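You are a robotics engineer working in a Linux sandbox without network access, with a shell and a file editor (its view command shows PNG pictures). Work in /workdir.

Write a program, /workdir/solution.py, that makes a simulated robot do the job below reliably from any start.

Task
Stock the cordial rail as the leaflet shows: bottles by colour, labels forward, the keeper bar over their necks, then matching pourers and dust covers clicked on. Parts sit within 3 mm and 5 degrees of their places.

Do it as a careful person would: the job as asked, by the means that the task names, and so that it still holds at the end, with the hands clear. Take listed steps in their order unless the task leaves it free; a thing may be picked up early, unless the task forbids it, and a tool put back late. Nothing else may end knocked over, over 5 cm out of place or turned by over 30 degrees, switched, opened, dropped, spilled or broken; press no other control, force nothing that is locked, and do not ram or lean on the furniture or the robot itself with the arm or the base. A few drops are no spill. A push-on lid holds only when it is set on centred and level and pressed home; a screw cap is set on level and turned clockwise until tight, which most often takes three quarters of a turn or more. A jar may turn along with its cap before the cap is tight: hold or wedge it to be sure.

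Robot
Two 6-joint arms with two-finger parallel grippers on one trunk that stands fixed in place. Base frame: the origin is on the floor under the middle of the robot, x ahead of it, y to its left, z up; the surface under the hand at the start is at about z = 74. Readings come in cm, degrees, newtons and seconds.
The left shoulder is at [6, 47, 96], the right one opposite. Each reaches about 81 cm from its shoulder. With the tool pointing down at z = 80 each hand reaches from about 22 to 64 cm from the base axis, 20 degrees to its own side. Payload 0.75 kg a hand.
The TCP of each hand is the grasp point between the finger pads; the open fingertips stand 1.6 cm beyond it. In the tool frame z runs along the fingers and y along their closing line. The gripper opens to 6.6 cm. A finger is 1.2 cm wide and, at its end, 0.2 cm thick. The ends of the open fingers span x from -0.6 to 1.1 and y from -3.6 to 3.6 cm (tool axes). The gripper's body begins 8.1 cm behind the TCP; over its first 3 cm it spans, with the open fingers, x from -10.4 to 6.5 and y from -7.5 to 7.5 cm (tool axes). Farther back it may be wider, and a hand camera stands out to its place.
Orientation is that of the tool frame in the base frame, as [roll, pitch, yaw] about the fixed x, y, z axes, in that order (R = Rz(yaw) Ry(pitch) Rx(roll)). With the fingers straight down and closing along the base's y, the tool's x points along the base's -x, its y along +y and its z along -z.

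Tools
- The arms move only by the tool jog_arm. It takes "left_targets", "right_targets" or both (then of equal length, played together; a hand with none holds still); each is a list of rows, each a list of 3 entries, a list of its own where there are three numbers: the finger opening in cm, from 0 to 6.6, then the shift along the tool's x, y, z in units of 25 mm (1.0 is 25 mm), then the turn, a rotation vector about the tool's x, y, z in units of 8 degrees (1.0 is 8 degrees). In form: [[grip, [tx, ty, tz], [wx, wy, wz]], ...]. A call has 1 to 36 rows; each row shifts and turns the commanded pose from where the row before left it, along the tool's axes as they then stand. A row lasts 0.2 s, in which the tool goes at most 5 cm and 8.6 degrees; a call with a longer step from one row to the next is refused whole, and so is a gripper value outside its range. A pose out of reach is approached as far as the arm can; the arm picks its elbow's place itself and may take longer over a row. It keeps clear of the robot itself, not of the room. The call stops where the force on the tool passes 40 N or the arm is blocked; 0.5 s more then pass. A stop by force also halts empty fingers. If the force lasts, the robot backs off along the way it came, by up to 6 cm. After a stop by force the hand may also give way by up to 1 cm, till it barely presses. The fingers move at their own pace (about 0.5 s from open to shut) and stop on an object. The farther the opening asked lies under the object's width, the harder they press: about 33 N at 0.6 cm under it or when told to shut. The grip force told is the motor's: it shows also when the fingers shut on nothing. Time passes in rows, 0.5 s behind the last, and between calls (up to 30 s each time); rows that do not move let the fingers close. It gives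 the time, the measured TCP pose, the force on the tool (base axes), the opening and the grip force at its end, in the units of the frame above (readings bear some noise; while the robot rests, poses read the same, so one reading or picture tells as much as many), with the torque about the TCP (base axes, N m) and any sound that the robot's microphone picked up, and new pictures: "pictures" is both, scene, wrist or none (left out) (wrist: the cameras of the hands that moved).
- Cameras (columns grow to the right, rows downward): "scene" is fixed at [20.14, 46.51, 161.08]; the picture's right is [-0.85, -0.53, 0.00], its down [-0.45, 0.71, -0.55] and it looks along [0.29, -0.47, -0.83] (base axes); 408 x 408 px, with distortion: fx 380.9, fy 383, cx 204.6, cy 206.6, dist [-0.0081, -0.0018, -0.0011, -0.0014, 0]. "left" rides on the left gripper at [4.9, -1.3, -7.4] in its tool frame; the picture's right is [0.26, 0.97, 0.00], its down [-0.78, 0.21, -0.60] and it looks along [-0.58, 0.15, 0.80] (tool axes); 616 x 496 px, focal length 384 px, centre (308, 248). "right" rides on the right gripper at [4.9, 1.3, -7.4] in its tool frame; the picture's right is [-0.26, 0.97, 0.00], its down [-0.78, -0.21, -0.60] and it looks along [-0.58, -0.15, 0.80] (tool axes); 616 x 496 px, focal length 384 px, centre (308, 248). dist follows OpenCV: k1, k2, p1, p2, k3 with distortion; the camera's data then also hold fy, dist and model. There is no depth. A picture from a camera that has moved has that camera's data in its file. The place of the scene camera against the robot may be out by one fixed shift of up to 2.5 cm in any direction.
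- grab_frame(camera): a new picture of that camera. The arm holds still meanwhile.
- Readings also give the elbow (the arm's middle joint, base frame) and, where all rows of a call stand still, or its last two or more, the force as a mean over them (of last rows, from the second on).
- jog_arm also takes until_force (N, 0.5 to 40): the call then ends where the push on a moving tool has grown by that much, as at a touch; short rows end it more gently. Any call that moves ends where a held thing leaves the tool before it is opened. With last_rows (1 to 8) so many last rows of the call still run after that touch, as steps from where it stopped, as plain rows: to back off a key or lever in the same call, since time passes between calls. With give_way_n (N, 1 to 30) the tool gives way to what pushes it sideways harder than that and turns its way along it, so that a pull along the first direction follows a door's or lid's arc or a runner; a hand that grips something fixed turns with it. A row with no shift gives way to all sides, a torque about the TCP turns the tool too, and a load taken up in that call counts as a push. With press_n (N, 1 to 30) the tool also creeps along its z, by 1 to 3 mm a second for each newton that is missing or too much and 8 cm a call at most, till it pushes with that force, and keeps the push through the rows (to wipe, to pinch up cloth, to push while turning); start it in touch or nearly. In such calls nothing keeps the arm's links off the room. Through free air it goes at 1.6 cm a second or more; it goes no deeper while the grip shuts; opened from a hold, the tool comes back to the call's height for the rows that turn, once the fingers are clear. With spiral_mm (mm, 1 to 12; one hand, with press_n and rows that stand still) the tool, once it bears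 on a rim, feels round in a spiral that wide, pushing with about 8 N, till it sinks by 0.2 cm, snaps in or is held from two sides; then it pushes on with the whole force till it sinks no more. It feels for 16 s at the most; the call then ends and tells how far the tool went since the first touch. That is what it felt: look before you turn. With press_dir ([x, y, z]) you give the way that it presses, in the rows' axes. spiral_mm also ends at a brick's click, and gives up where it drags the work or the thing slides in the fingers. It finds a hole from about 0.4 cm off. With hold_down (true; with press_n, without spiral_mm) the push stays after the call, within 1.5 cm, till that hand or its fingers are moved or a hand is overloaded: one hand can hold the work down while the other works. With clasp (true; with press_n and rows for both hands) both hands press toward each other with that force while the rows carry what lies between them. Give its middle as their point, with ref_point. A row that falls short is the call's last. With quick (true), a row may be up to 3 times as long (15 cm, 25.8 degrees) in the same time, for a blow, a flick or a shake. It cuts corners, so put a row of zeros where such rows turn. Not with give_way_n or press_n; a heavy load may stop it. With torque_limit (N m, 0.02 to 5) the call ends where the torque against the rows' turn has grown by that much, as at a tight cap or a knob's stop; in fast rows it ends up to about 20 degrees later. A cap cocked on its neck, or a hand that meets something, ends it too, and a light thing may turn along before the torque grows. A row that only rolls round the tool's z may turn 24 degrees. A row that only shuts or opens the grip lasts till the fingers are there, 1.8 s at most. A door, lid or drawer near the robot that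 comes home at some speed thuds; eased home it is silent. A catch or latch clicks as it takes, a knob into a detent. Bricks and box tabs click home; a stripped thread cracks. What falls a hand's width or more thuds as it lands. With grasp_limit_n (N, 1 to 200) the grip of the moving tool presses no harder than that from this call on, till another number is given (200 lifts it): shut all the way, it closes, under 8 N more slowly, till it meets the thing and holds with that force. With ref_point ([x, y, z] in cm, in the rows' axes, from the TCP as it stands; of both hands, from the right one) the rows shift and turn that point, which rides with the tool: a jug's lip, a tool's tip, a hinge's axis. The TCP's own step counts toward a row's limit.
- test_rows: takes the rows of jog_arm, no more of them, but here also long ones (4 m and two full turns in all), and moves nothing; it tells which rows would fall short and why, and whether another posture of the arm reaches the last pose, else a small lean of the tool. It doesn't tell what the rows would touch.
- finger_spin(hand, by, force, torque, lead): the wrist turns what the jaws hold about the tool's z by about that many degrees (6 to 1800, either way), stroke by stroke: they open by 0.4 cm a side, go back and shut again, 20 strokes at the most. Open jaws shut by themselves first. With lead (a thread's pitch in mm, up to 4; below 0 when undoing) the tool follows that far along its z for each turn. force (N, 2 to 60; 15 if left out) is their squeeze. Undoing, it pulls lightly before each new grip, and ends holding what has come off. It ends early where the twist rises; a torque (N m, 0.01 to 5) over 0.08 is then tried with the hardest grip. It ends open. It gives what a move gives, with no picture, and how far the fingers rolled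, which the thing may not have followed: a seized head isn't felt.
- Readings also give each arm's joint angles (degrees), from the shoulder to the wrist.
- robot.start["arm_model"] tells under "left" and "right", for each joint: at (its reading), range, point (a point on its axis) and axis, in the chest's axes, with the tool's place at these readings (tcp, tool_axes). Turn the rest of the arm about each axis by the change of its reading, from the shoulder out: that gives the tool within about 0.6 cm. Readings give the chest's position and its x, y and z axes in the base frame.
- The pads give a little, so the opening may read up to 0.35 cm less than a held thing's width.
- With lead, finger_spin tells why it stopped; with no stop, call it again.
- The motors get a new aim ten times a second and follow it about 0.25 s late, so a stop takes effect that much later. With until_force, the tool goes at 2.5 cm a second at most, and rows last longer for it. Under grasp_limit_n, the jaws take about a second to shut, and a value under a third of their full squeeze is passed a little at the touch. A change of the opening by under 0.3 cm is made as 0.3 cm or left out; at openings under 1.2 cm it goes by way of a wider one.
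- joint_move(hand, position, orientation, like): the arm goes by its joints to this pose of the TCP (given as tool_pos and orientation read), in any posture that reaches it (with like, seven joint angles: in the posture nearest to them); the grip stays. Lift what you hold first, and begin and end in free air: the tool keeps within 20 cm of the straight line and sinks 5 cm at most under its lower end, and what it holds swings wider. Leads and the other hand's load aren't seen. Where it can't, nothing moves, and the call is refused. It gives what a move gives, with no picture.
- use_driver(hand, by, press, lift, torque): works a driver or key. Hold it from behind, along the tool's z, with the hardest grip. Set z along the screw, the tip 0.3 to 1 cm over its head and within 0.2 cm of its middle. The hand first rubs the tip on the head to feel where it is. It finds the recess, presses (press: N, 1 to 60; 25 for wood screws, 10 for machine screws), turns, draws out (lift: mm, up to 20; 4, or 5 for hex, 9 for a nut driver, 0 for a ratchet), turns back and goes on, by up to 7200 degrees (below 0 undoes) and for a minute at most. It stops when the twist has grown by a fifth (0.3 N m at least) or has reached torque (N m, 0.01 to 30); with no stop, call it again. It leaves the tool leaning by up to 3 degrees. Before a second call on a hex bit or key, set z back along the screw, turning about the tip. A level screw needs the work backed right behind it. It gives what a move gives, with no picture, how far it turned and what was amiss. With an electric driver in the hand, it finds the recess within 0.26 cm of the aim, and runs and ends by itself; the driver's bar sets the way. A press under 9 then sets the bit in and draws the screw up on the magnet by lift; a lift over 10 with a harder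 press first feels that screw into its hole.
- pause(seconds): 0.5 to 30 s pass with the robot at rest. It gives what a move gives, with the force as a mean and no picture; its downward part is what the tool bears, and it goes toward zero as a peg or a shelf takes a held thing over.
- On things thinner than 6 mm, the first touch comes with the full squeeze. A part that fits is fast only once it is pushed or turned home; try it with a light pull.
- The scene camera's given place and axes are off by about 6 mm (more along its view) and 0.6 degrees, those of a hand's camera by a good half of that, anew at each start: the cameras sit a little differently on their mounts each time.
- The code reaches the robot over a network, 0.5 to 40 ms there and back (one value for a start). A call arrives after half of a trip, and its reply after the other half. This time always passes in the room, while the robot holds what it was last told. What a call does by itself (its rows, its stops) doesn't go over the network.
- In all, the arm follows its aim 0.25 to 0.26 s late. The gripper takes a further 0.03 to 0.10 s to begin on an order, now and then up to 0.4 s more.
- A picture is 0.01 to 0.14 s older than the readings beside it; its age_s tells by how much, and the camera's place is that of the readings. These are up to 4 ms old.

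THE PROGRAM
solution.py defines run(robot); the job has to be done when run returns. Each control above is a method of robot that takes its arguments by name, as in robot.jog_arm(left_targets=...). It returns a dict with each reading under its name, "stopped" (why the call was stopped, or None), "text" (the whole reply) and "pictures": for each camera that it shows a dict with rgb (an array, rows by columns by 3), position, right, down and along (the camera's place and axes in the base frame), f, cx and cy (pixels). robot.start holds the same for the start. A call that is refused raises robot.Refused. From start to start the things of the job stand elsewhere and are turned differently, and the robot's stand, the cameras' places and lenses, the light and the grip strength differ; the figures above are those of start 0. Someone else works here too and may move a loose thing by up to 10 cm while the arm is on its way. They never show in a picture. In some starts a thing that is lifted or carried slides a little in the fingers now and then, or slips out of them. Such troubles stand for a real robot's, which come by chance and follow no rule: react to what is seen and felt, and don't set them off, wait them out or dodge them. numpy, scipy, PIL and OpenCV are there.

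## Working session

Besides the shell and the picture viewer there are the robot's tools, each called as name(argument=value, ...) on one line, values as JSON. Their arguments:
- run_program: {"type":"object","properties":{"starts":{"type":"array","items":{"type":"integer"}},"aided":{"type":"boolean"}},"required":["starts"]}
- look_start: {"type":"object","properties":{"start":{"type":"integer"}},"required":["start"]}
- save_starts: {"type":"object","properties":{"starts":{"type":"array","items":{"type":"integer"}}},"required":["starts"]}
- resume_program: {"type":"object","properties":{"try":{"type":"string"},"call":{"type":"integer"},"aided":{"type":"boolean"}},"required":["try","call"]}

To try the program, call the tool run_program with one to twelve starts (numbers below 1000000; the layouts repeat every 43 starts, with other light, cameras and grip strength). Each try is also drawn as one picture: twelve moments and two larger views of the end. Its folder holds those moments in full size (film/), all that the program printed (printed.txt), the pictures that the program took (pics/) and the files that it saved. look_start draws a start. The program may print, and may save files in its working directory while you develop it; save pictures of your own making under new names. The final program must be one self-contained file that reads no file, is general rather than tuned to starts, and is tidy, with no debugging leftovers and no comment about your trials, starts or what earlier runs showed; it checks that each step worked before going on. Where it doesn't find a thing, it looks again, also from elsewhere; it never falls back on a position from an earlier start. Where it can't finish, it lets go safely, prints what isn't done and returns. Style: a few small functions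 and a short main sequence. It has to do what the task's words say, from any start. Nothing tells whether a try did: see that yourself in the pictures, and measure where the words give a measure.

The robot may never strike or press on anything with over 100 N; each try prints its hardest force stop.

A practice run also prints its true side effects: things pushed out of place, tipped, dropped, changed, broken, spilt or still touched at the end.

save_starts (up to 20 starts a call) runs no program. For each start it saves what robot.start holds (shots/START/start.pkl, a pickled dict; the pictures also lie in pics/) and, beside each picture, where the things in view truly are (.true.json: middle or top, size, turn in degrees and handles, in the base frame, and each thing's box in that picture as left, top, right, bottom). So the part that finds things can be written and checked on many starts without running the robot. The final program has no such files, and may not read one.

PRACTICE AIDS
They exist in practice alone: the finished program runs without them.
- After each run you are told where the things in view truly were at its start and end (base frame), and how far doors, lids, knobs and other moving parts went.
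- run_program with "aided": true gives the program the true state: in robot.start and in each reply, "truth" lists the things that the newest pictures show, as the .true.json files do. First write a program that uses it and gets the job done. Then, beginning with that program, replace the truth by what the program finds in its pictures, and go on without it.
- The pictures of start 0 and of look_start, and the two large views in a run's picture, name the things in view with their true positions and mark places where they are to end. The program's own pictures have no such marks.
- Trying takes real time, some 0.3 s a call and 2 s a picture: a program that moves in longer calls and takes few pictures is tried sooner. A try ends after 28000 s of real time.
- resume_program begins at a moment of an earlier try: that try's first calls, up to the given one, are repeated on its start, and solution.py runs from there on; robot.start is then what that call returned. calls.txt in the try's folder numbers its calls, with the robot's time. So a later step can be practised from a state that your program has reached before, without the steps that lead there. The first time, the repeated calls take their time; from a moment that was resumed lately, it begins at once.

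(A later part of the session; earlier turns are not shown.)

```bash
cd /workdir && sed -n 70,190p runs/044_start109/calls.txt | tr '\n' ';' ; echo; ls runs/044_start109/pics | grep png | sed -n 28,70p | tr '\n' ' '; ls runs/044_start109/film; cat sol/f_plan.py
```

```text
70 193.6 s grab_frame;71 197.3 s jog_arm;72 200.4 s jog_arm;73 200.4 s grab_frame;74 201.5 s jog_arm;75 202.6 s jog_arm;76 203.5 s jog_arm;77 204.7 s jog_arm;78 204.7 s grab_frame;79 205.7 s jog_arm;80 206.8 s jog_arm;81 207.7 s jog_arm;82 208.8 s jog_arm;83 209.8 s jog_arm;84 210.9 s jog_arm;85 212.2 s jog_arm;86 213.5 s jog_arm;87 214.2 s jog_arm;88 215.0 s jog_arm;89 215.7 s jog_arm;90 216.6 s jog_arm;91 217.8 s jog_arm;92 219.9 s jog_arm;93 225.6 s jog_arm;94 226.5 s jog_arm;95 227.6 s jog_arm;96 228.6 s jog_arm;97 229.7 s jog_arm;98 230.4 s jog_arm;99 231.1 s jog_arm;100 231.8 s jog_arm;101 232.6 s jog_arm;102 233.3 s jog_arm;103 234.0 s jog_arm;104 235.3 s jog_arm;105 236.1 s jog_arm;106 237.2 s jog_arm;107 238.5 s jog_arm;108 239.8 s jog_arm;109 242.0 s jog_arm;110 242.0 s grab_frame;111 245.4 s jog_arm;112 245.4 s grab_frame;113 252.0 s jog_arm;114 256.4 s jog_arm;115 256.4 s grab_frame;116 259.0 s jog_arm;117 259.0 s grab_frame;118 267.0 s jog_arm;119 268.9 s jog_arm;120 268.9 s grab_frame;121 274.3 s jog_arm;122 274.3 s grab_frame;123 276.7 s jog_arm;124 276.7 s grab_frame;125 282.4 s jog_arm;126 282.4 s grab_frame;127 286.6 s jog_arm;128 286.6 s grab_frame;129 289.6 s jog_arm;130 289.6 s grab_frame;131 297.4 s jog_arm;132 298.9 s jog_arm;133 298.9 s grab_frame;134 303.6 s jog_arm;135 303.6 s grab_frame;136 309.2 s jog_arm;137 309.2 s grab_frame;138 314.2 s jog_arm;139 314.3 s grab_frame;140 316.9 s jog_arm;141 317.0 s grab_frame;142 324.8 s jog_arm;143 327.7 s jog_arm;144 327.7 s grab_frame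;145 330.1 s jog_arm;146 330.2 s grab_frame;147 333.3 s jog_arm;148 333.3 s grab_frame;149 341.2 s jog_arm;150 344.3 s jog_arm;151 344.3 s grab_frame;152 347.1 s jog_arm;153 347.1 s grab_frame;154 351.5 s jog_arm;155 351.5 s grab_frame;156 357.6 s jog_arm;157 357.6 s grab_frame;158 360.4 s jog_arm;159 360.4 s grab_frame;160 363.7 s jog_arm;161 363.8 s grab_frame;162 371.0 s jog_arm;163 371.0 s grab_frame;164 373.8 s jog_arm;165 373.8 s grab_frame;166 376.9 s jog_arm;167 376.9 s grab_frame;168 383.3 s jog_arm;169 383.3 s grab_frame;170 387.1 s jog_arm;171 387.1 s grab_frame;172 391.9 s jog_arm;173 391.9 s grab_frame;174 395.9 s jog_arm;175 395.9 s grab_frame;176 399.9 s jog_arm;177 399.9 s grab_frame;178 403.3 s jog_arm;179 403.3 s grab_frame;180 410.5 s jog_arm;181 410.6 s grab_frame;182 414.8 s jog_arm;183 414.8 s grab_frame;184 420.0 s jog_arm;185 420.0 s grab_frame;186 422.7 s jog_arm;187 422.7 s grab_frame;188 426.6 s jog_arm;189 426.6 s grab_frame;190 429.6 s jog_arm;
074_left.png 077_left.png 079_left.png 081_left.png 085_left.png 088_left.png 090_left.png 093_left.png 099_left.png 134_left.png 136_left.png 140_left.png 142_left.png 146_left.png 148_left.png 150_left.png 153_left.png 155_left.png 157_left.png 161_left.png 163_left.png 165_left.png 168_left.png 170_left.png 173_left.png 175_left.png 178_left.png 181_left.png 183_left.png 186_left.png 188_left.png 190_left.png 192_left.png 195_left.png 197_left.png 199_left.png 201_left.png 203_left.png 206_left.png 208_left.png 210_left.png 212_left.png 214_left.png 00_0s.png
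01_46s.png
02_98s.png
03_191s.png
04_297s.png
05_415s.png
06_642s.png
07_892s.png
08_1105s.png
09_1300s.png
10_1615s.png
11_1865s.png


# ----------------------------------------------------------------- planning

BACK, LIFT = 5., 3.5    # the tool's stand-off from a grasp; how far a part is lifted from where it lay
MEETING = np.array([[32, -12, 99], [50, 12, 110]])
Route = namedtuple('Route', 'cost arm grasp take meeting detour', defaults=[None, None, False])


def strain(arm, q):
    """A cost that grows toward the joints' limits and is infinite beyond them."""
    margin = np.minimum(q - LOW, HIGH - q)
    return np.where(arm.reaches(q), np.exp(-np.nan_to_num(margin).clip(0) / [5, 3, 9, 5, 8, 5]).sum(-1) * 3, np.inf)


def lever(arm, q):
    """The turn of the forearm's soft joint for each newton that pushes the tool up."""
    _, wrist, tool = links(arm.side, np.nan_to_num(q))
    return abs((np.cross(tool[:, :3, 3] - wrist[:, :3, 3], UP) * wrist[:, :3, 2]).sum(1)) / 100 * GIVE[3]


def tightness(room):
    return np.where(room > -.1, 2.5 * np.exp(-np.maximum(room, -.1) / .25), np.inf)


def cheapest(grasps, n):
    return grasps[np.argsort(grasps.cost)[:min(n, np.isfinite(grasps.cost).sum())]]


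class Planner:
    """Finds how to bring a thing to its seat: in one hand, from hand to hand, or by a detour over the table."""

    def __init__(self, bench, thing):
        self.bench, self.thing = bench, thing
        self.solids = LIMITS + bench.solids(thing)
        self.grasps = thing.grasps(20000)
        for back in (0, .7, 1.5, 2.5):
            g = self.grasps
            self.grasps = g[hand_room(g.pose @ shift(z=-back), g.width + .1, thing.shape, 0) > -.03]
        self.fits = {arm: self.places(arm, self.grasps) for arm in bench.arms}

    def visit(self, arm, grasps, frame, rise, field):
        """Adds the cost of coming to the thing along the fingers, and of moving it straight up by rise."""
        def stops(g):
            tools = (frame if field == 'opening' else shift(z=-.2 * self.thing.CLICKS) @ frame @ g.seat) @ g.pose
            return arm.joints_for(np.array([tools @ shift(z=-back) for back in (0, BACK / 3, BACK)] +
                                           [shift(z=up) @ tools for up in (rise / 3, rise, rise + 9)]))
        g, q = grasps.copy(), stops(grasps)
        g.cost += strain(arm, q[:5]).max(0) + .4 * np.minimum(strain(arm, q[5]), 3)
        g.cost[~(abs(q[:5] - q[0]).max((0, 2)) < 35)] = np.inf
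        if field == 'release':
            g.cost += g.fitting + lever(arm, q[0]) * (6 if self.thing.CLICKS else 2)
        g = cheapest(g, len(g))
        g = g[(len(g) * np.linspace(0, 1, min(len(g), 1500), endpoint=False) ** (1 + (len(g) > 1500))).astype(int)]
        q, price, shut = stops(g), np.full(len(g), np.inf), 1.
        for i in (0, 2, 3, 4):
            shut = arm.room(q[i], self.solids, g.width, least=shut)
        for gap, narrow in ((.8, 0), (.5, .3), (.25, 1.2)):
            wide, room = np.maximum(g.width + 2 * gap, 1.3), np.where(price > narrow + tightness(shut), shut, -np.inf)
            for i in (0, 1, 2):
                room = hand_room(arm.pose_at(q[i]), wide, self.solids, room)
            here = narrow + tightness(room)
            g[field], price = np.where(here < price, wide, g[field]), np.minimum(here, price)
        g.cost += price
        return cheapest(g, len(g))

    def picks(self, arm, grasps, pose):
        """The grasps with which an arm can lift the thing; those like one that was tried before cost more."""
        grasps = grasps.copy()
        for tool in self.thing.tried:
            grasps.cost += 5 * np.exp(-2 * norm(pose @ grasps.pose - tool, axis=(1, 2)) ** 2)
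        return self.visit(arm, grasps, pose, LIFT, 'opening')

    def places(self, arm, grasps):
        grasps = grasps.copy()
        grasps.seat = self.thing.seat @ self.thing.twins(len(grasps))
        return self.visit(arm, grasps, self.thing.base.pose, self.thing.DEPTH + self.thing.HOVER, 'release')

    def fitting(self, arm, n):
        """n grasps with which an arm can seat the thing, mostly cheap ones, from all of its like sides."""
        fits = self.fits[arm]
        g = fits[(len(fits) * rng.random(n * (len(fits) > 0)) ** 2).astype(int)]
        twins = self.thing.twins(len(g))
        g.pose, g.seat = twins @ g.pose, g.seat @ inv(twins)
        return g

    def carries(self, arm, g, start, end):
        """Whether the arm has a free way between two poses of the thing."""
        return arm.free_way(*arm.joints_for(np.array([start, end]) @ g.pose), self.solids, self.thing.level, 1.3,
                            opening=g.width, load=apply(inv(g.pose), self.thing.points)) is not None

    def above(self, g):
        return shift(z=self.thing.DEPTH + self.thing.HOVER) @ self.thing.base.pose @ g.seat

    def direct(self, arm, grasps, start):
        """The best route in one hand with one of the grasps, or None."""
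        for g in grasps[np.unique((len(grasps) * np.linspace(0, .9, 14) ** 3).astype(int))] if len(grasps) else []:
            if self.carries(arm, g, start, self.above(g)):
                return Route(g.cost, arm, g)

    def pairs(self, gives, taker):
        """Pairs of grasps that hold the thing at once with room between the hands, the best first."""
        pairs = []
        for give in gives[(len(gives) * np.linspace(0, .9, 24) ** 2).astype(int)] if len(gives) else []:
            g, room = self.fitting(taker, 500), 1.
            give.release, g.opening = max(give.width + 1.2, 1.3), g.width + 1.2
            stages = (give.width, 0), (give.release, 0), (give.release, 3)
            hand = [solid.at(give.pose @ shift(z=-back)) for width, back in stages for solid in hand_solids(width)]
            for width, back in ((g.width, 0), (g.opening, 0), (g.opening, 1.5), (g.opening, 4)):
                room = hand_room(g.pose @ shift(z=-back), width, hand, room)
            g.cost += give.cost + 2 * tightness(room - .15)
            pairs += [(give, take) for take in cheapest(g, 2)]
        return sorted(pairs, key=lambda pair: pair[1].cost)

    def meeting(self, giver, give, taker, take, start):
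        """A pose of the thing at which both arms can hold it, or None."""
        n = 3000
        poses = shift(*rng.uniform(*MEETING, (n, 3)).T) @ turn(2, rng.uniform(0, 360, n))
        if not self.thing.level:
            poses = poses @ turn(1, np.degrees(np.arccos(rng.uniform(-1, 1, n)))) @ turn(2, rng.uniform(0, 360, n))
        holds = [(arm, g, arm.joints_for(poses @ g.pose), arm.joints_for(poses @ g.pose @ shift(z=-BACK - 2)))
                 for arm, g in ((giver, give), (taker, take))]
        cost = sum(strain(arm, q) + strain(arm, back) + np.where(abs(q - back).max(1) < 35, 0, np.inf)
                   for arm, _, q, back in holds)
        cost += np.nan_to_num(abs(holds[0][2] - giver.joints_for(start @ give.pose)).max(1) +
                              abs(holds[1][2] - taker.joints_for(self.above(take) @ take.pose)).max(1)) / 300
        for i in np.argsort(cost)[:min(8, np.isfinite(cost).sum())]:
            wrists = [links(arm.side, q[i])[1][:3, 3] for arm, _, q, _ in holds]
            rooms = (arm.room(np.array([q[i], back[i]]), self.solids, 3.).min() for arm, _, q, back in holds)
            if ((wrists[0][1] - wrists[1][1]) * giver.side < -14 and min(rooms) > 2
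                    and self.carries(giver, give, start, poses[i])
                    and self.carries(taker, take, poses[i], self.above(take))):
                return poses[i]

    def passed(self, giver, gives, start):
        """The best route by way of the other hand, or None."""
        taker = self.bench.other(giver)
        for give, take in self.pairs(gives, taker)[:20]:
            meeting = self.meeting(giver, give, taker, take, start)
            if meeting is not None:
                return Route(take.cost + 2, giver, give, take, meeting)

    def rests(self, arm, n=6000):
        """Tool poses at which the held thing rests on a free place, first those from where a hand can seat it."""
        thing, (x, y) = self.thing, rng.uniform([34, -36], [58, 21], (n, 2)).T
        tilt = rng.choice(thing.STEADY, n)
        poses = shift(x, y) @ turn(2, rng.uniform(0, 360, n)) @ turn(1, tilt) @ thing.twins(n)
        poses = shift(z=TABLE - apply(poses, thing.points)[..., 2].min(1)) @ poses
        tools = poses @ inv(thing.local)
        q = arm.joints_for(np.array([tools, shift(z=2) @ tools, tools @ shift(z=-BACK)]))
        cost = strain(arm, q).max(0) + tightness(arm.room(q[0], LIMITS, arm.hold.width + 1.2))
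        cost += 4 * tightness((arm.room(q[0], self.bench.solids(thing), least=6.) - 2) / 6)
        cost += (tilt > 0) * (1 + (44 - x).clip(0) / 2)
        free, onward = np.argsort(cost)[:np.isfinite(cost).sum()], []
        for taker in self.bench.arms if len(free) else []:
            g = self.fitting(taker, 30000)
            i = rng.choice(free, len(g))
            g.pose, g.seat, g.cost = poses[i] @ g.pose, tools[i], g.cost + cost[i]
            onward += list(self.picks(taker, g, np.eye(4))[:10])
        return [g.seat for g in sorted(onward, key=lambda g: g.cost)] + list(tools[free[:20]])

    def route(self):
        """The cheapest route from where the thing rests or is held."""
        thing, arms = self.thing, self.bench.arms
        if thing.carrier in arms:
            arm, start = thing.carrier, thing.pose
            held = grasp_table(inv(thing.local)[None], [arm.hold.width], np.zeros(1), [arm.hold.fitting])
            routes, gives = [self.direct(arm, self.places(arm, held.repeat(500)), start)], {arm: lambda: held}
        else:
            start = shift(z=LIFT) @ thing.pose
            routes = [self.direct(arm, self.picks(arm, self.fitting(arm, 9000), thing.pose), start) for arm in arms]
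            gives = {arm: lambda arm=arm: self.picks(arm, self.grasps, thing.pose) for arm in arms}
        for arm in gives:
            if not any(route and route.cost < 4 for route in routes):
                grasps = gives[arm]()
                routes += [Route(g.cost + 10.5 * (1 + thing.detours), arm, g, detour=True) for g in grasps[:1]]
                routes += [] if thing.TALL else [self.passed(arm, grasps, start)]
        if not any(routes):
            raise Failed(f'no hand can take the {thing.name}')
        return min(filter(None, routes), key=lambda route: route.cost)
```

```bash
cd /workdir && cat sol/d_arm.py sol/e_bench.py
```

```text
# --------------------------------------------------------------------- arms

GIVE = np.array([.55, .22, .2, 1.3, .6, 1.5])    # each joint's yield in degrees per N m
RUN_UP = np.array([.3, .45, .7, .5, .45, .55])    # how far each joint backs off to come to a pose anew
FOREARM, FOREARM_POINTS = post(5, -FORE, 3), rings([(4.5, z) for z in (3, -4, -11, -18, -25)], n=6)
ELBOW_POINTS = grid([-10, 4], [-4, 4], [-4, 4])
ERROR_SPREAD = np.r_[1.2, .6, .7, 3, 1.5, 3.5, [.2] * 3, [.4] * 3, [.25] * 3, [.35] * 3]


class Arm:
    """One arm. Poses are true ones: the readings corrected by self.errors, which are the
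    joints' offsets, a twist of the arm's base and a twist of its camera."""

    def __init__(self, robot, name):
        self.robot, self.name, self.side = robot, name, 1 if name == 'right' else -1
        s = self.side
        along, right = np.array([-.577, -.153 * s, .802]), np.array([-.256 * s, .967, 0])
        self.drawn_mount = shift(4.857, 1.288 * s, -7.375)
        self.drawn_mount[:3, :3] = Rotation.from_matrix(np.c_[right, np.cross(along, right), along]).as_matrix()
        self.set_errors(np.zeros(18))
        self.opening, self.load, self.hold, self.clicked = 6.6, None, None, False
        self.read(robot.start)
        self.rest(np.zeros(6))

    def set_errors(self, errors):
        self.errors = errors
        self.base = shift(*shoulder(self.side)) @ twist(errors[6:12]) @ shift(*-shoulder(self.side))
        self.mount = twist(errors[12:]) @ self.drawn_mount

    def pose_at(self, q):
        return self.base @ forward(self.side, q + self.errors[:6])

    def joints_for(self, M):
        return inverse(self.side, inv(self.base) @ M) - self.errors[:6]

    @property
    def pose(self):
        return self.pose_at(self.q)

    def read(self, reply):
        M = shift(*reply[self.name + '_tool_pos'])
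        M[:3, :3] = Rotation.from_euler('xyz', reply[self.name + '_orientation'], degrees=True).as_matrix()
        self.q, self.width = inverse(self.side, M), reply[self.name + '_width']
        self.force = np.array(reply.get(self.name + '_mean force', reply[self.name + '_force']))
        self.clicked |= any(sound in str(reply.get('heard')) for sound in ('snap', 'click'))
        self.reply = reply

    def yielding(self, q, point):
        """How far the joints give for each newton that pushes up at a point that rides on the tool."""
        return GIVE * np.degrees(jacobian(lambda q: self.pose_at(q)[2:3] @ np.r_[point, 1], q)[1][0]) / 100

    def lag(self, q):
        """How far the joints' aims must lie beyond q for gravity, and how much farther for friction."""
        r = norm((links(self.side, q)[1][:3, 3] - shoulder(self.side))[:2])
        load = self.load.WEIGHT * self.yielding(q, self.load.local[:3, 3]) if self.load else 0
        return np.array([0, -.025 * r, -.48, 0, -.15, 0]) + load, np.array([.2, .012 * r, .35, .1, .12, .22])

    def send(self, aims, **options):
        """Runs the rows that lead through these joint aims."""
        rows = []
        for M in forward(self.side, np.array(aims)):
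            v = untwist(inv(self.aim) @ M)
            n = int(max(norm(v[:3]) / 8.4, norm(v[3:]) / 4.8)) + 1
            for pose in [blend(self.aim, M, (i + 1) / n) for i in range(n)]:
                v, self.aim = untwist(inv(self.aim) @ pose), pose
                rows.append([float(self.opening), list(v[3:] / 2.5), list(v[:3] / 8)])
        for i in range(0, len(rows), 36):
            self.read(self.robot.jog_arm(**{self.name + '_targets': rows[i:i + 36]}, **options))
            stop = self.reply['stopped'] or next((key for key in self.reply if 'out of reach' in key), None)
            if stop:
                self.rest(np.zeros(6))
                raise Failed(f'the {self.name} arm stopped: {stop}')

    def rest(self, play):
        """Takes the arm to be at its goal, with its joints leaning against their friction in the directions play."""
        sag, self.band = self.lag(self.q)
        self.goal, self.play, self.trim = self.pose, play, np.zeros(6)
        self.aim = forward(self.side, self.q + sag + play * self.band)

    def follow(self, path):
        """Goes through the joint angles of path, a row for each."""
        aims, play = [], self.play
        for a, b in zip([self.q] + list(path), path):
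            play = np.where(abs(b - a) > .01, np.sign(b - a), play)
            sag, band = self.lag(b)
            aims.append(b + sag + play * band)
        self.send(aims + aims[-1:])
        self.rest(play)

    def reach(self, poses):
        q = self.joints_for(poses)
        if np.isnan(q).any():
            raise Failed(f'out of the {self.name} arm\'s reach')
        return q

    def aim_for(self, q):
        return q + self.lag(q)[0] + self.trim + self.play * self.band

    def line_up(self, M, way, point=(0, 0, 0), tolerance=.06, tries=6):
        """Comes to the pose M along a way, anew till a point that rides on the tool lies on its line.

        This learns the joints' sag and friction, and leaves them leaning as they will when the tool goes on.
        """
        q, before = self.reach(np.array([M, shift(*-.8 * way) @ M]))
        self.goal, self.play = M, np.where(q > before, 1, -1)
        for attempt in range(tries):
            aim, run = self.aim_for(q), q - before + self.play * (RUN_UP + 2 * self.band)
            self.send([aim - run] * 2)
            back = aim - run - self.q
            self.send(aim - np.outer([.5, .2, 0], run))
            band = (self.band + np.clip((aim - self.q - back) * self.play / 2, .05, 1.1)) / 2
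            self.trim, self.band = self.trim + self.play * (self.band - band), band
            error = ((M - self.pose) @ np.r_[point, 1])[:3]
            if norm(error - .7 * (error @ way) * way) < tolerance * (1 + attempt / 4):
                return
            self.trim += (q - self.q) * (1 if attempt < 2 else .6)

    def trace(self, poses):
        """Goes on from its goal through the poses, a row for each."""
        path, aims = self.reach(np.array([self.goal, *poses])), []
        for a, b in zip(path, path[1:]):
            self.play = np.where(abs(b - a) > .03 * abs(b - a).max(), np.sign(b - a), self.play)
            aims.append(self.aim_for(b))
        self.goal = poses[-1]
        self.send(aims)

    def slide(self, M, step=.7, steer=0.):
        """Goes straight on to a pose, by about step in each row; steer of its miss is made up for from then on."""
        v = untwist(inv(self.goal) @ M)
        n = int(max(norm(v[3:]), norm(v[:3]) / 3) / step) + 1
        self.trace([blend(self.goal, M, (i + 1) / n) for i in range(n)])
        self.trim += steer * np.clip(self.joints_for(M) - self.q, -.5, .5)

    def wiggle(self, point, radius, swing):
        """Circles a point that rides on the tool round its goal, and swings the tool about the vertical through it."""
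        a, size = np.arange(1, 19) * np.pi / 3, np.interp(np.arange(18), [0, 4, 12, 17], [.4, 1, 1, 0])
        middle = shift(*apply(self.goal, point[None])[0])
        self.trace(shift(radius * size * np.cos(a), radius * size * np.sin(a)) @ middle @
                   turn(2, swing * size * np.sin(a * 2 / 3)) @ inv(middle) @ self.goal)

    def relax(self):
        """Stops pushing."""
        self.goal, self.play = self.pose, np.zeros(6)
        self.send([self.aim_for(self.q)])

    @property
    def lead(self):
        """How far its goal lies under the tool."""
        return self.pose[2, 3] - self.goal[2, 3]

    def sink(self, depth, step=.25, steer=0.):
        """Goes on straight down by depth, or till it bears on something; tells whether it went all the way."""
        free = self.force[2]
        for goal in shift(z=-np.linspace(0, depth, int(depth / step) + 2)[1:]) @ self.goal:
            self.slide(goal, steer=steer)
            if self.force[2] - free > 4.5 or self.lead > .9:
                return False
        return True

    def headroom(self, M, most):
        """How far, up to most, the tool can go straight up from a pose with ease."""
        q = self.joints_for(shift(z=np.arange(0, most + 1.5)) @ M)
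        easy = ((q[1:] > LOW + 5) & (q[1:] < HIGH - 3) & (abs(np.diff(q, axis=0)) < 8)).all(1)
        return min(easy.cumprod().sum(), most)

    def press(self, point):
        """Pushes straight down with a point that rides on the tool, harder and harder till there is a click."""
        steer = 0
        for force in range(6, 45, 3):
            if self.clicked or norm(self.force) > 33:
                break
            q = self.reach(shift(z=self.lead) @ self.goal)
            steer += .8 * np.clip(q - self.q, -.6, .6)
            self.send([self.aim_for(q) + steer - force * self.yielding(q, point)] * 2)

    def grip(self, opening):
        self.opening = opening
        self.send([inverse(self.side, self.aim)] * 3)

    def open_wide(self, solids):
        if self.opening < 6.6 and self.room(self.q[None], solids, 6.6)[0] > 1:
            self.grip(6.6)

    def solids(self):
        wrist = self.base @ links(self.side, self.q + self.errors[:6])[1]
        return [solid.at(self.pose) for solid in hand_solids(self.width)] + [FOREARM.at(wrist)]

    def reaches(self, q):
        return ((q > LOW) & (q < HIGH)).all(-1)

    def room(self, q, solids, opening=None, load=None, least=2.5):
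        """The clearance of the arm, if under least, at each set of joint angles; load is points in the tool's frame.

        The wrist also has to keep clear of the upright axis through the shoulder.
        """
        if opening is None:
            opening, load = max(self.opening, self.width), self.load and apply(self.load.local, self.load.points)
        elbow, wrist, tool = (self.base @ M for M in links(self.side, q + self.errors[:6]))
        upright = shift(*shoulder(self.side)) @ turn(2, self.side * q[:, 0])
        least = np.minimum(least, (inv(upright) @ wrist)[:, 0, 3] - 7)
        for M, points in ((elbow, ELBOW_POINTS), (wrist, FOREARM_POINTS), (tool, load)):
            least = least if points is None else clearance(M, points, solids, least)
        return hand_room(tool, opening, solids, least)

    def paced(self, corners, pace=1.):
        """Joint angles, one for each row, along straight pieces in joint space, with a soft start and end."""
        pieces = [np.linspace(a, b, 2 + 60 // len(corners))[1:] for a, b in zip(corners, corners[1:])]
        fine = np.vstack([corners[:1]] + pieces)
        M = forward(self.side, fine)
        steps = untwist(inv(M[:-1]) @ M[1:])
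        cost = np.max([norm(steps[:, :3], axis=1) / 7.5, norm(steps[:, 3:], axis=1) / 4,
                       abs(np.diff(fine, axis=0)).max(1) / 10], 0) / pace
        along = np.r_[0, np.cumsum(cost)]
        n = int(along[-1] + 2.5)
        speed = np.minimum(np.minimum(np.arange(n) + .7, n - np.arange(n) - .3), 2)
        marks = along[-1] * np.cumsum(speed) / speed.sum()
        return np.array([np.interp(marks, along, column) for column in fine.T]).T

    def ways(self, start, end, level, n=900):
        """Random ways between two sets of joint angles, the short ones first; level ones do not tilt the tool."""
        hats = np.array([np.interp(np.arange(31), [0, 5, 15, 25, 30], row) for row in np.eye(5)]).T
        t, size = (hats @ [0, .03, .5, .97, 1])[:, None], np.linspace(0, 1, n)[:, None, None]
        stray = hats[:, 1:4] @ rng.normal(size=(n, 3, 6)) * size
        rise = hats[:, 1:4] @ rng.random((n, 3, 1)) * size ** .5
        if level:
            A, B = self.pose_at(np.array([start, end]))
            a, b = A[:3, 3] - HAND * A[:3, 2], B[:3, 3] - HAND * B[:3, 2]
            swing = untwist(B @ inv(A))[2]
            swing = swing - 360 * np.sign(swing) * rng.integers(2, size=(n, 1))
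            wrists = a + t * (b - a) + stray[..., :3] * [6, 6, 3] + rise * rng.uniform(-12, 22, (n, 1, 1)) * UP
            turns = turn(2, swing * t.T + 25 * stray[..., 3])
            exact = self.joints_for(shift(*np.moveaxis(wrists, -1, 0)) @ turns @ shift(*-a) @ A)
            q = exact + t * (end - exact[:, -1:])
            q = q[(abs(q - exact).max((1, 2)) < 20) & (abs(np.diff(q, axis=1)).max((1, 2)) < 30)]
        else:
            q = start + t * (end - start) + stray * [20, 15, 20, 40, 30, 40] - rise * [0, 35, 0, 0, 0, 0]
        slack = np.maximum(np.maximum(LOW - [start, end], [start, end] - HIGH).max(0), 0) + 1
        q = q[((q > LOW - slack) & (q < HIGH + slack)).all((1, 2))]
        return q[np.argsort(norm(np.diff(q, axis=1) * [2, 2, 2, 1, 1, 1], axis=2).sum(1))]

    def free_way(self, start, end, solids, level=False, margin=1.5, **held):
        """The rows of a short way that keeps clear of the solids, by less than margin only near its ends; or None."""
        both = np.array([start, end])
        ends, tips = self.room(both, solids, **held) - .2, self.pose_at(both)[:, :3, 3]

        def clear(q):
            apart = norm(self.pose_at(q)[:, None, :3, 3] - tips, axis=2)
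            return self.room(q, solids, **held) >= np.minimum(margin, (ends + .1 * margin * apart).min(1))
        ways = self.ways(start, end, level)
        for batch in np.split(ways, [1, 10, 50, 150, 350]):
            for corners in batch[clear(batch.reshape(-1, 6)).reshape(-1, 31).all(1)][:8] if len(batch) else []:
                path = self.paced(corners)
                if clear(np.vstack([path, (path[1:] + path[:-1]) / 2])).all():
                    return path

    def travel(self, q, solids):
        for margin in (2, 1.5, 1.2, .8) if np.isfinite(q).all() else []:
            path = self.free_way(self.q, q, solids, bool(self.load and self.load.level), margin)
            if path is not None:
                return self.follow(path)
        raise Failed(f'the {self.name} arm has no free way')


# -------------------------------------------------------------- calibration

class Survey:
    """Learns the arms' errors, and the poses of landmarks that stand level, from sightings of these."""

    def __init__(self, arms, marks):
        self.arms, self.marks, self.sightings = arms, marks, []

    def note(self, view, fit, mark):
        spread = inv(fit.information + np.eye(6) * 1e-2) + np.diag([.05] * 3 + [.02] * 3) ** 2
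        self.sightings.append((view.arm, view.q, inv(fit.pose) @ view.camera, np.linalg.cholesky(inv(spread)).T, mark))

    def places(self, x):
        return {mark: mark.pose @ shift(v[0], v[1]) @ turn(2, v[2])
                for mark, v in zip(self.marks, x[36:].reshape(-1, 3)) if mark.pose is not None}

    def misses(self, x):
        """The weighted miss of each sighting if the errors and the shifts of the landmarks are x."""
        out, places = np.zeros((len(self.sightings), 6)), self.places(x)
        for arm, errors in zip(self.arms, x[:36].reshape(2, 18)):
            arm.set_errors(errors)
            mine = [i for i, s in enumerate(self.sightings) if s[0] is arm]
            if mine:
                _, q, seen, weight, marks = map(np.array, zip(*[self.sightings[i] for i in mine]))
< truncated lines 289-316 >
...es that differ most from each other, in an order that is short to go from start."""
    scale, chosen = np.array([10, 10, 15, 50, 25, 80]), list(candidates[:1])
    while 0 < len(chosen) < n:
        chosen.append(candidates[norm((candidates[:, None] - chosen) / scale, axis=2).min(1).argmax()])
    order = [start]
    while chosen:
        order.append(chosen.pop(int(np.argmin([abs(q - order[-1]).max() for q in chosen]))))
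    return order[1:]


# ------------------------------------------------------------------ finding

LIMITS = [box([10, 130], [-130, 100], [60, TABLE]),    # table
          box([76, 130], [-130, 100], [60, 105]),      # leaflets
          box([10, 130], [-130, -42], [60, 82]),       # other work on the right
          box([-60, 130], [62.5, 100], [0, 200]),      # wall on the left
          box([-30, 17.5], [-70, 70], [0, 86]),        # the robot's stand
          *(post(7, 86, 101, *shoulder(side)[:2]) for side in (-1, 1))]
UNEXPLORED = box([10, 130], [-70, 70], [60, 91])
BOTTLE_REGION = grid(range(34, 60, 4), range(24, 58, 4), [83])
TILE, TILES = grid(range(-9, 10, 3), range(-9, 10, 3), [0]), grid([32, 48, 64], range(-32, 54, 17), [76])


class Bench:
    """The arms, the things, and the ways to find these."""

    def __init__(self, robot):
        self.robot = robot
        self.arms = self.left, self.right = Arm(robot, 'left'), Arm(robot, 'right')
        self.rail, self.board = Rail(), Board()
        self.bar, self.bottles = Bar(self.rail), [Bottle(colour, self.rail) for colour in SOCKETS]
        self.pourers = [Pourer(bottle) for bottle in self.bottles]
        self.covers = [Cover(pourer) for pourer in self.pourers]
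        self.things = [self.rail, self.board, self.bar] + self.bottles + self.pourers + self.covers

    def other(self, arm):
        return self.arms[arm is self.left]

    def solids(self, *but):
        return [solid for thing in self.things if thing not in but for solid in thing.solids()]

    def obstacles(self, arm):
        unexplored = [UNEXPLORED] * any(thing.TALL and thing.pose is None for thing in self.things)
        return LIMITS + self.solids(arm.load) + self.other(arm).solids() + unexplored

    def go(self, arm, q):
        arm.travel(q, self.obstacles(arm))

    def park(self, arm):
        home = tool_pose([36, -42 * arm.side, 108], 0, 10)
        if not arm.load and norm((home - arm.pose)[:3, 3]) > 4:
            self.go(arm, arm.joints_for(home))

    def looker(self, point):
        """The free arm that is nearest to a point, with its fingers opened and the other arm out of its way."""
        arm = min(self.arms, key=lambda arm: (bool(arm.load), norm(point - shoulder(arm.side))))
        self.park(self.other(arm))
        arm.open_wide(self.obstacles(arm))
        return arm

    def look(self, arm, q=None):
        if q is not None:
            self.go(arm, q)
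        return View(arm, self.robot.grab_frame(camera=arm.name)['pictures'][arm.name]['rgb'], self.other(arm).solids())

    def viewpoints(self, arm, points, distances, slant=45, side=None, blockers=()):
        """Free joint angles from which the hand's camera sees the points, those that see most of them first.

        With side, a level direction, the camera stands as far to that side of them as it can.
        """
        q = look_poses(arm, points.mean(0), distances, slant)
        rays = (arm.pose_at(q) @ arm.mount)[:, :3, 3] - points.mean(0)
        facing = np.ones(len(q)) if side is None else rays @ side / norm(rays, axis=1)
        kept = np.flatnonzero(facing > .4)[:500]
        kept = kept[arm.room(q[kept], self.obstacles(arm), least=4.) > 3]
        q, fingers, others = q[kept], hand_solids(arm.width)[:2], self.other(arm).solids() + list(blockers)
        share = facing[kept] * [visible(tool @ arm.mount, points, [f.at(tool) for f in fingers] + others).mean()
                                for tool in arm.pose_at(q)]
        order = np.argsort(-share, kind='stable')
        return q[order[share[order] > .7 * share.max(initial=0)]]

    def stations(self, arm, thing):
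        """Two places from which the hand's camera sees a thing, and its seat if it has been brought there."""
        points, blockers = apply(thing.pose, thing.outline), self.solids(thing, thing.base)
        if thing.carrier and norm(thing.miss[3:]) < 8:
            points = np.vstack([points, apply(thing.base.pose @ thing.seat, rings([(5, 2.3), (8, 2.3)]))])
        for distances in np.array([[14, 26], [22, 36], [32, 50]]) + thing.size / 3:
            q = self.viewpoints(arm, points, distances, thing.SLANT if thing.carrier else 50, blockers=blockers)
            if len(q) > 5:
                rays = (arm.pose_at(q) @ arm.mount)[:, :3, 3] - points.mean(0)
                rays *= (np.linspace(1, .8, len(q)) / norm(rays, axis=1) ** 1.7)[:, None]
                ways = abs(q - arm.q).max(1)[:, None] + 2 * abs(q[:, None] - q).max(2)
                worth = abs(np.cross(rays[:, None], rays)[..., 2]) / (600 + ways)
                return list(q[list(np.unravel_index(worth.argmax(), worth.shape))])
        raise Failed(f'the {arm.name} camera has no free sight')

    def fit_rail(self, views, pose, spread, reach):
        """Fits the rail to the views, together with all that sits in it; None if they do not show it."""
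        rail = self.rail
        group = [thing for thing in self.things if thing is rail or thing.rides_on(rail)]
        parts = [(thing, inv(rail.pose) @ thing.pose, [solid for other in group if other is not thing
                                                       for solid in other.solids(inv(rail.pose))]) for thing in group]

        def edges(eye):
            rows = []
            for thing, M, others in parts:
                E = moved(M, thing.edges(apply(inv(M), eye[None])[0]))
                E = np.vstack([E, rail.fittings(eye)]) if thing is rail else E
                rows.append(E[unhidden(eye, E[:, :3], others)])
            return np.vstack(rows)
        fit = Fit(views, edges, pose, spread, reach, self.solids(*group))
        return fit if fit.count > 15 and fit.share > .45 else None

    def watch(self, arm, stations):
        """Views from the stations, each set right by the rail in it."""
        views = [self.look(arm, q) for q in stations]
        fits = [self.fit_rail([view], self.rail.pose, [.5, .5, 1, .4, .4, .3], 16) for view in views]
        if sum(fit.count for fit in fits if fit) < 40:
            self.check_rail()
            raise Failed('the rail is not where it was')
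        for view, fit in zip(views, fits):
            view.fix = self.rail.pose @ inv(fit.pose) if fit else view.fix
        return views

    def check_rail(self):
        """Looks from above whether the rail is still there, and finds it if not; tells whether it was there."""
        rail, old = self.rail, self.rail.pose
        arm = self.looker(old[:3, 3])
        for n in (1, 3, 4, 5):
            views = self.tour(arm, apply(old, rail.outline * [1, n, 1]), (30 + n, 40 + 2 * n), n, 30 + 5 * n, high=True)
            guesses = [old] + (rail.guesses(views, self.board) if views and n > 1 else [])
            fit = views and best(self.fit_rail(views, M, rail.spread, 22) for M in guesses)
            there = fit and abs(apply(fit.pose - old, rail.outline)).max() < .5
            if there or fit and n > 1:
                rail.put(old if there else levelled(fit.pose))
                return there
        raise Failed('the rail was not found')

    def best_fit(self, thing, views, guesses, spread, reach, frame=None, loose=False):
        """The best of the fits that start from the guesses, the first one if in doubt; None if none shows the thing.

        A loose round thing has to show its colour, too, and to lie clear of the others.
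        """
        blockers = self.solids(thing)
        fits = [Fit(views, thing.edges, M, spread, reach, blockers, frame) for M in guesses]
        fits = sorted(fits, key=lambda fit: -fit.count * fit.share * (1 + .1 * (fit is fits[0])))
        for fit in filter(thing.is_seen, fits):
            if not (loose and isinstance(thing, Turned)):
                return fit
            room = clearance(fit.pose[None], thing.points, self.solids(thing, thing.base, self.board), 1.)[0]
            if room > -.45 and thing.has_colour(fit, views, blockers):
                return fit

    def refit(self, thing, views, spread, reach=11, frame=None, others=()):
        """Corrects a thing's pose by the views, with other guesses to start from; tells whether they show it."""
        fit = self.best_fit(thing, views, [thing.pose, *others], spread, reach, frame)
        if fit:
            thing.put(fit.pose, thing.carrier)
        return fit is not None

    def spot(self, thing, views):
        """Finds a loose thing where it was, or anywhere in the views; tells whether it did."""
        near = [] if thing.pose is None else thing.lookalikes(thing.pose)
        fit = self.best_fit(thing, views, near, thing.spread, thing.reach, loose=True)
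        if not fit or thing.CLICKS and fit.share < .75:
            guesses = near + thing.guesses(views, self.board)
            fit = self.best_fit(thing, views, guesses, thing.spread, thing.reach, loose=True)
        if fit:
            thing.put(fit.pose)
            self.refit(thing, views, thing.spread, 7, others=thing.lookalikes(fit.pose)[1:])
        return fit is not None

    def scan(self, views):
        """Brings up to date what is known of the loose things that are not found yet or should show in the views."""
        def in_sight(thing):
            points, blockers = apply(thing.pose, thing.outline), self.solids(thing, self.board)
            return sum(view.sees(points, blockers).mean() > .6 for view in views) > 1
        for thing in self.things[1:]:
            if not thing.carrier and (thing.pose is None or in_sight(thing)):
                self.spot(thing, views)

    def read_label(self, bottle, views):
        """Finds how a standing bottle is turned, from more views if these do not show an edge of its label well."""
        blockers = [solid.grown(.4) for solid in self.solids(bottle)]
        for side, end in product((-1, 1), bottle.LABEL_ENDS):
            if bottle.fit_label(views, blockers):
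                return
            arm, points = self.looker(shoulder(side)), apply(bottle.pose, 2.6 * end + np.outer([3.6, 5.2, 6.8], UP))
            places = self.viewpoints(arm, points, (20, 32), 75, bottle.pose[:3, :3] @ end, blockers)
            views = views + [self.look(arm, q) for q in places[:1]]
        bottle.fit_label(views, blockers)

    def inspect(self, thing):
        """Looks closely at a loose thing, and forgets its pose if it is not there."""
        arm = self.looker(thing.pose[:3, 3])
        views = [self.look(arm, q) for q in self.stations(arm, thing)]
        old, found = thing.pose, self.spot(thing, views)
        self.scan(views)
        if not found:
            self.park(arm)
            thing.put(None)
        elif isinstance(thing, Bottle):
            self.read_label(thing, views)
        return found and norm((thing.pose - old)[:3, 3]) < 2

    def locate(self, thing):
        """Makes sure where a loose thing is, searching the table for it if need be."""
        tiles = sorted(TILES, key=lambda tile: min(norm(tile - thing.last), norm(tile - thing.usual) + 5))
        for tile in tiles[:4] + tiles * (0 if thing.missing else 2):
            if any(thing.pose is not None and self.inspect(thing) for _ in range(2)):
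                return
            self.scan(self.tour(self.looker(tile), tile + TILE, (26, 36), 3, high=True))
        thing.missing = True
        raise Failed(f'the {thing.name} was not found')

    def sight(self, survey, view, mark):
        """Adds to the survey what a view shows of a landmark."""
        guesses = [mark.pose] * (mark.pose is not None) + mark.guesses([view], self.board)
        spreads = [.5, .5, 3, 1.5, 1.5, .4], [3, 3, 3, 1.5, 1.5, 1.5]
        fit = best(self.best_fit(mark, [view], guesses, spread, 22) for spread in spreads)
        if fit:
            mark.put(levelled(fit.pose) if mark.pose is None else mark.pose)
            survey.note(view, fit, mark)
            survey.solve()

    def calibrate(self, survey, arm, mark, n):
        """Sights a landmark from n sides, most of which have to agree on the arms' errors; gives the views."""
        self.park(self.other(arm))
        for _ in range(5):
            for view in self.tour(arm, mark.REGION, (34, 46), 1, 25) if mark.pose is None else []:
                self.sight(survey, view, mark)
        if mark.pose is None:
            raise Failed(f'the {mark.name} was not found')
        first, views = len(survey.sightings), []
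        for q in varied(self.viewpoints(arm, apply(mark.pose, mark.outline), (24, 39), 55), arm.q, n):
            views.append(self.look(arm, q))
            self.sight(survey, views[-1], mark)
        misses = survey.solve()
        if (misses[first:] < 40).sum() < 2 * n // 3 or np.median(misses) > 15:
            raise Failed(f'the sightings of the {mark.name} do not agree')
        return views

    def find_front(self, arm):
        """Turns the rail's pose round if its tags are on the other side."""
        rail, votes = self.rail, 0
        for sense in (1, -1) * 3:
            points = apply(rail.pose, grid(np.linspace(-11, 11, 8), [3.5 * sense], [1.7]))
            for q in self.viewpoints(arm, points, (22, 36), 60, sense * rail.pose[:3, 1])[:1]:
                votes += rail.front_votes(self.look(arm, q))
            if abs(votes) >= 3:
                rail.put(rail.pose @ turn(2, 180 * (votes < 0)))
                return
        raise Failed('the front of the rail was not found')

    def tour(self, arm, points, distances, n, slant=45, high=False):
        """Views of the points from n different places; high ones are clear of all that may stand on the table."""
        q = self.viewpoints(arm, points, distances, slant)
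        return [self.look(arm, q) for q in varied(q[arm.room(q, [UNEXPLORED] * high) > 0], arm.q, n)]

    def explore(self):
        """Learns the arms' errors and where the things are."""
        left, right = self.arms
        survey = Survey(self.arms, [self.rail, self.board])
        for thing in self.things:
            thing.put(None)
        for arm in self.arms:
            arm.set_errors(np.zeros(18))
        views = self.calibrate(survey, right, self.board, 9)
        for arm, n in ((left, 9), (right, 3), (left, 2)):
            self.calibrate(survey, arm, self.rail, n)
        for thing in [self.bar] + self.pourers + self.covers:
            self.spot(thing, views)
        self.find_front(left)
        views = self.tour(left, BOTTLE_REGION, (28, 38), 3)
        for bottle in self.bottles:
            self.spot(bottle, views)
        for bottle in self.bottles:
            if bottle.pose is None:
                self.locate(bottle)
```

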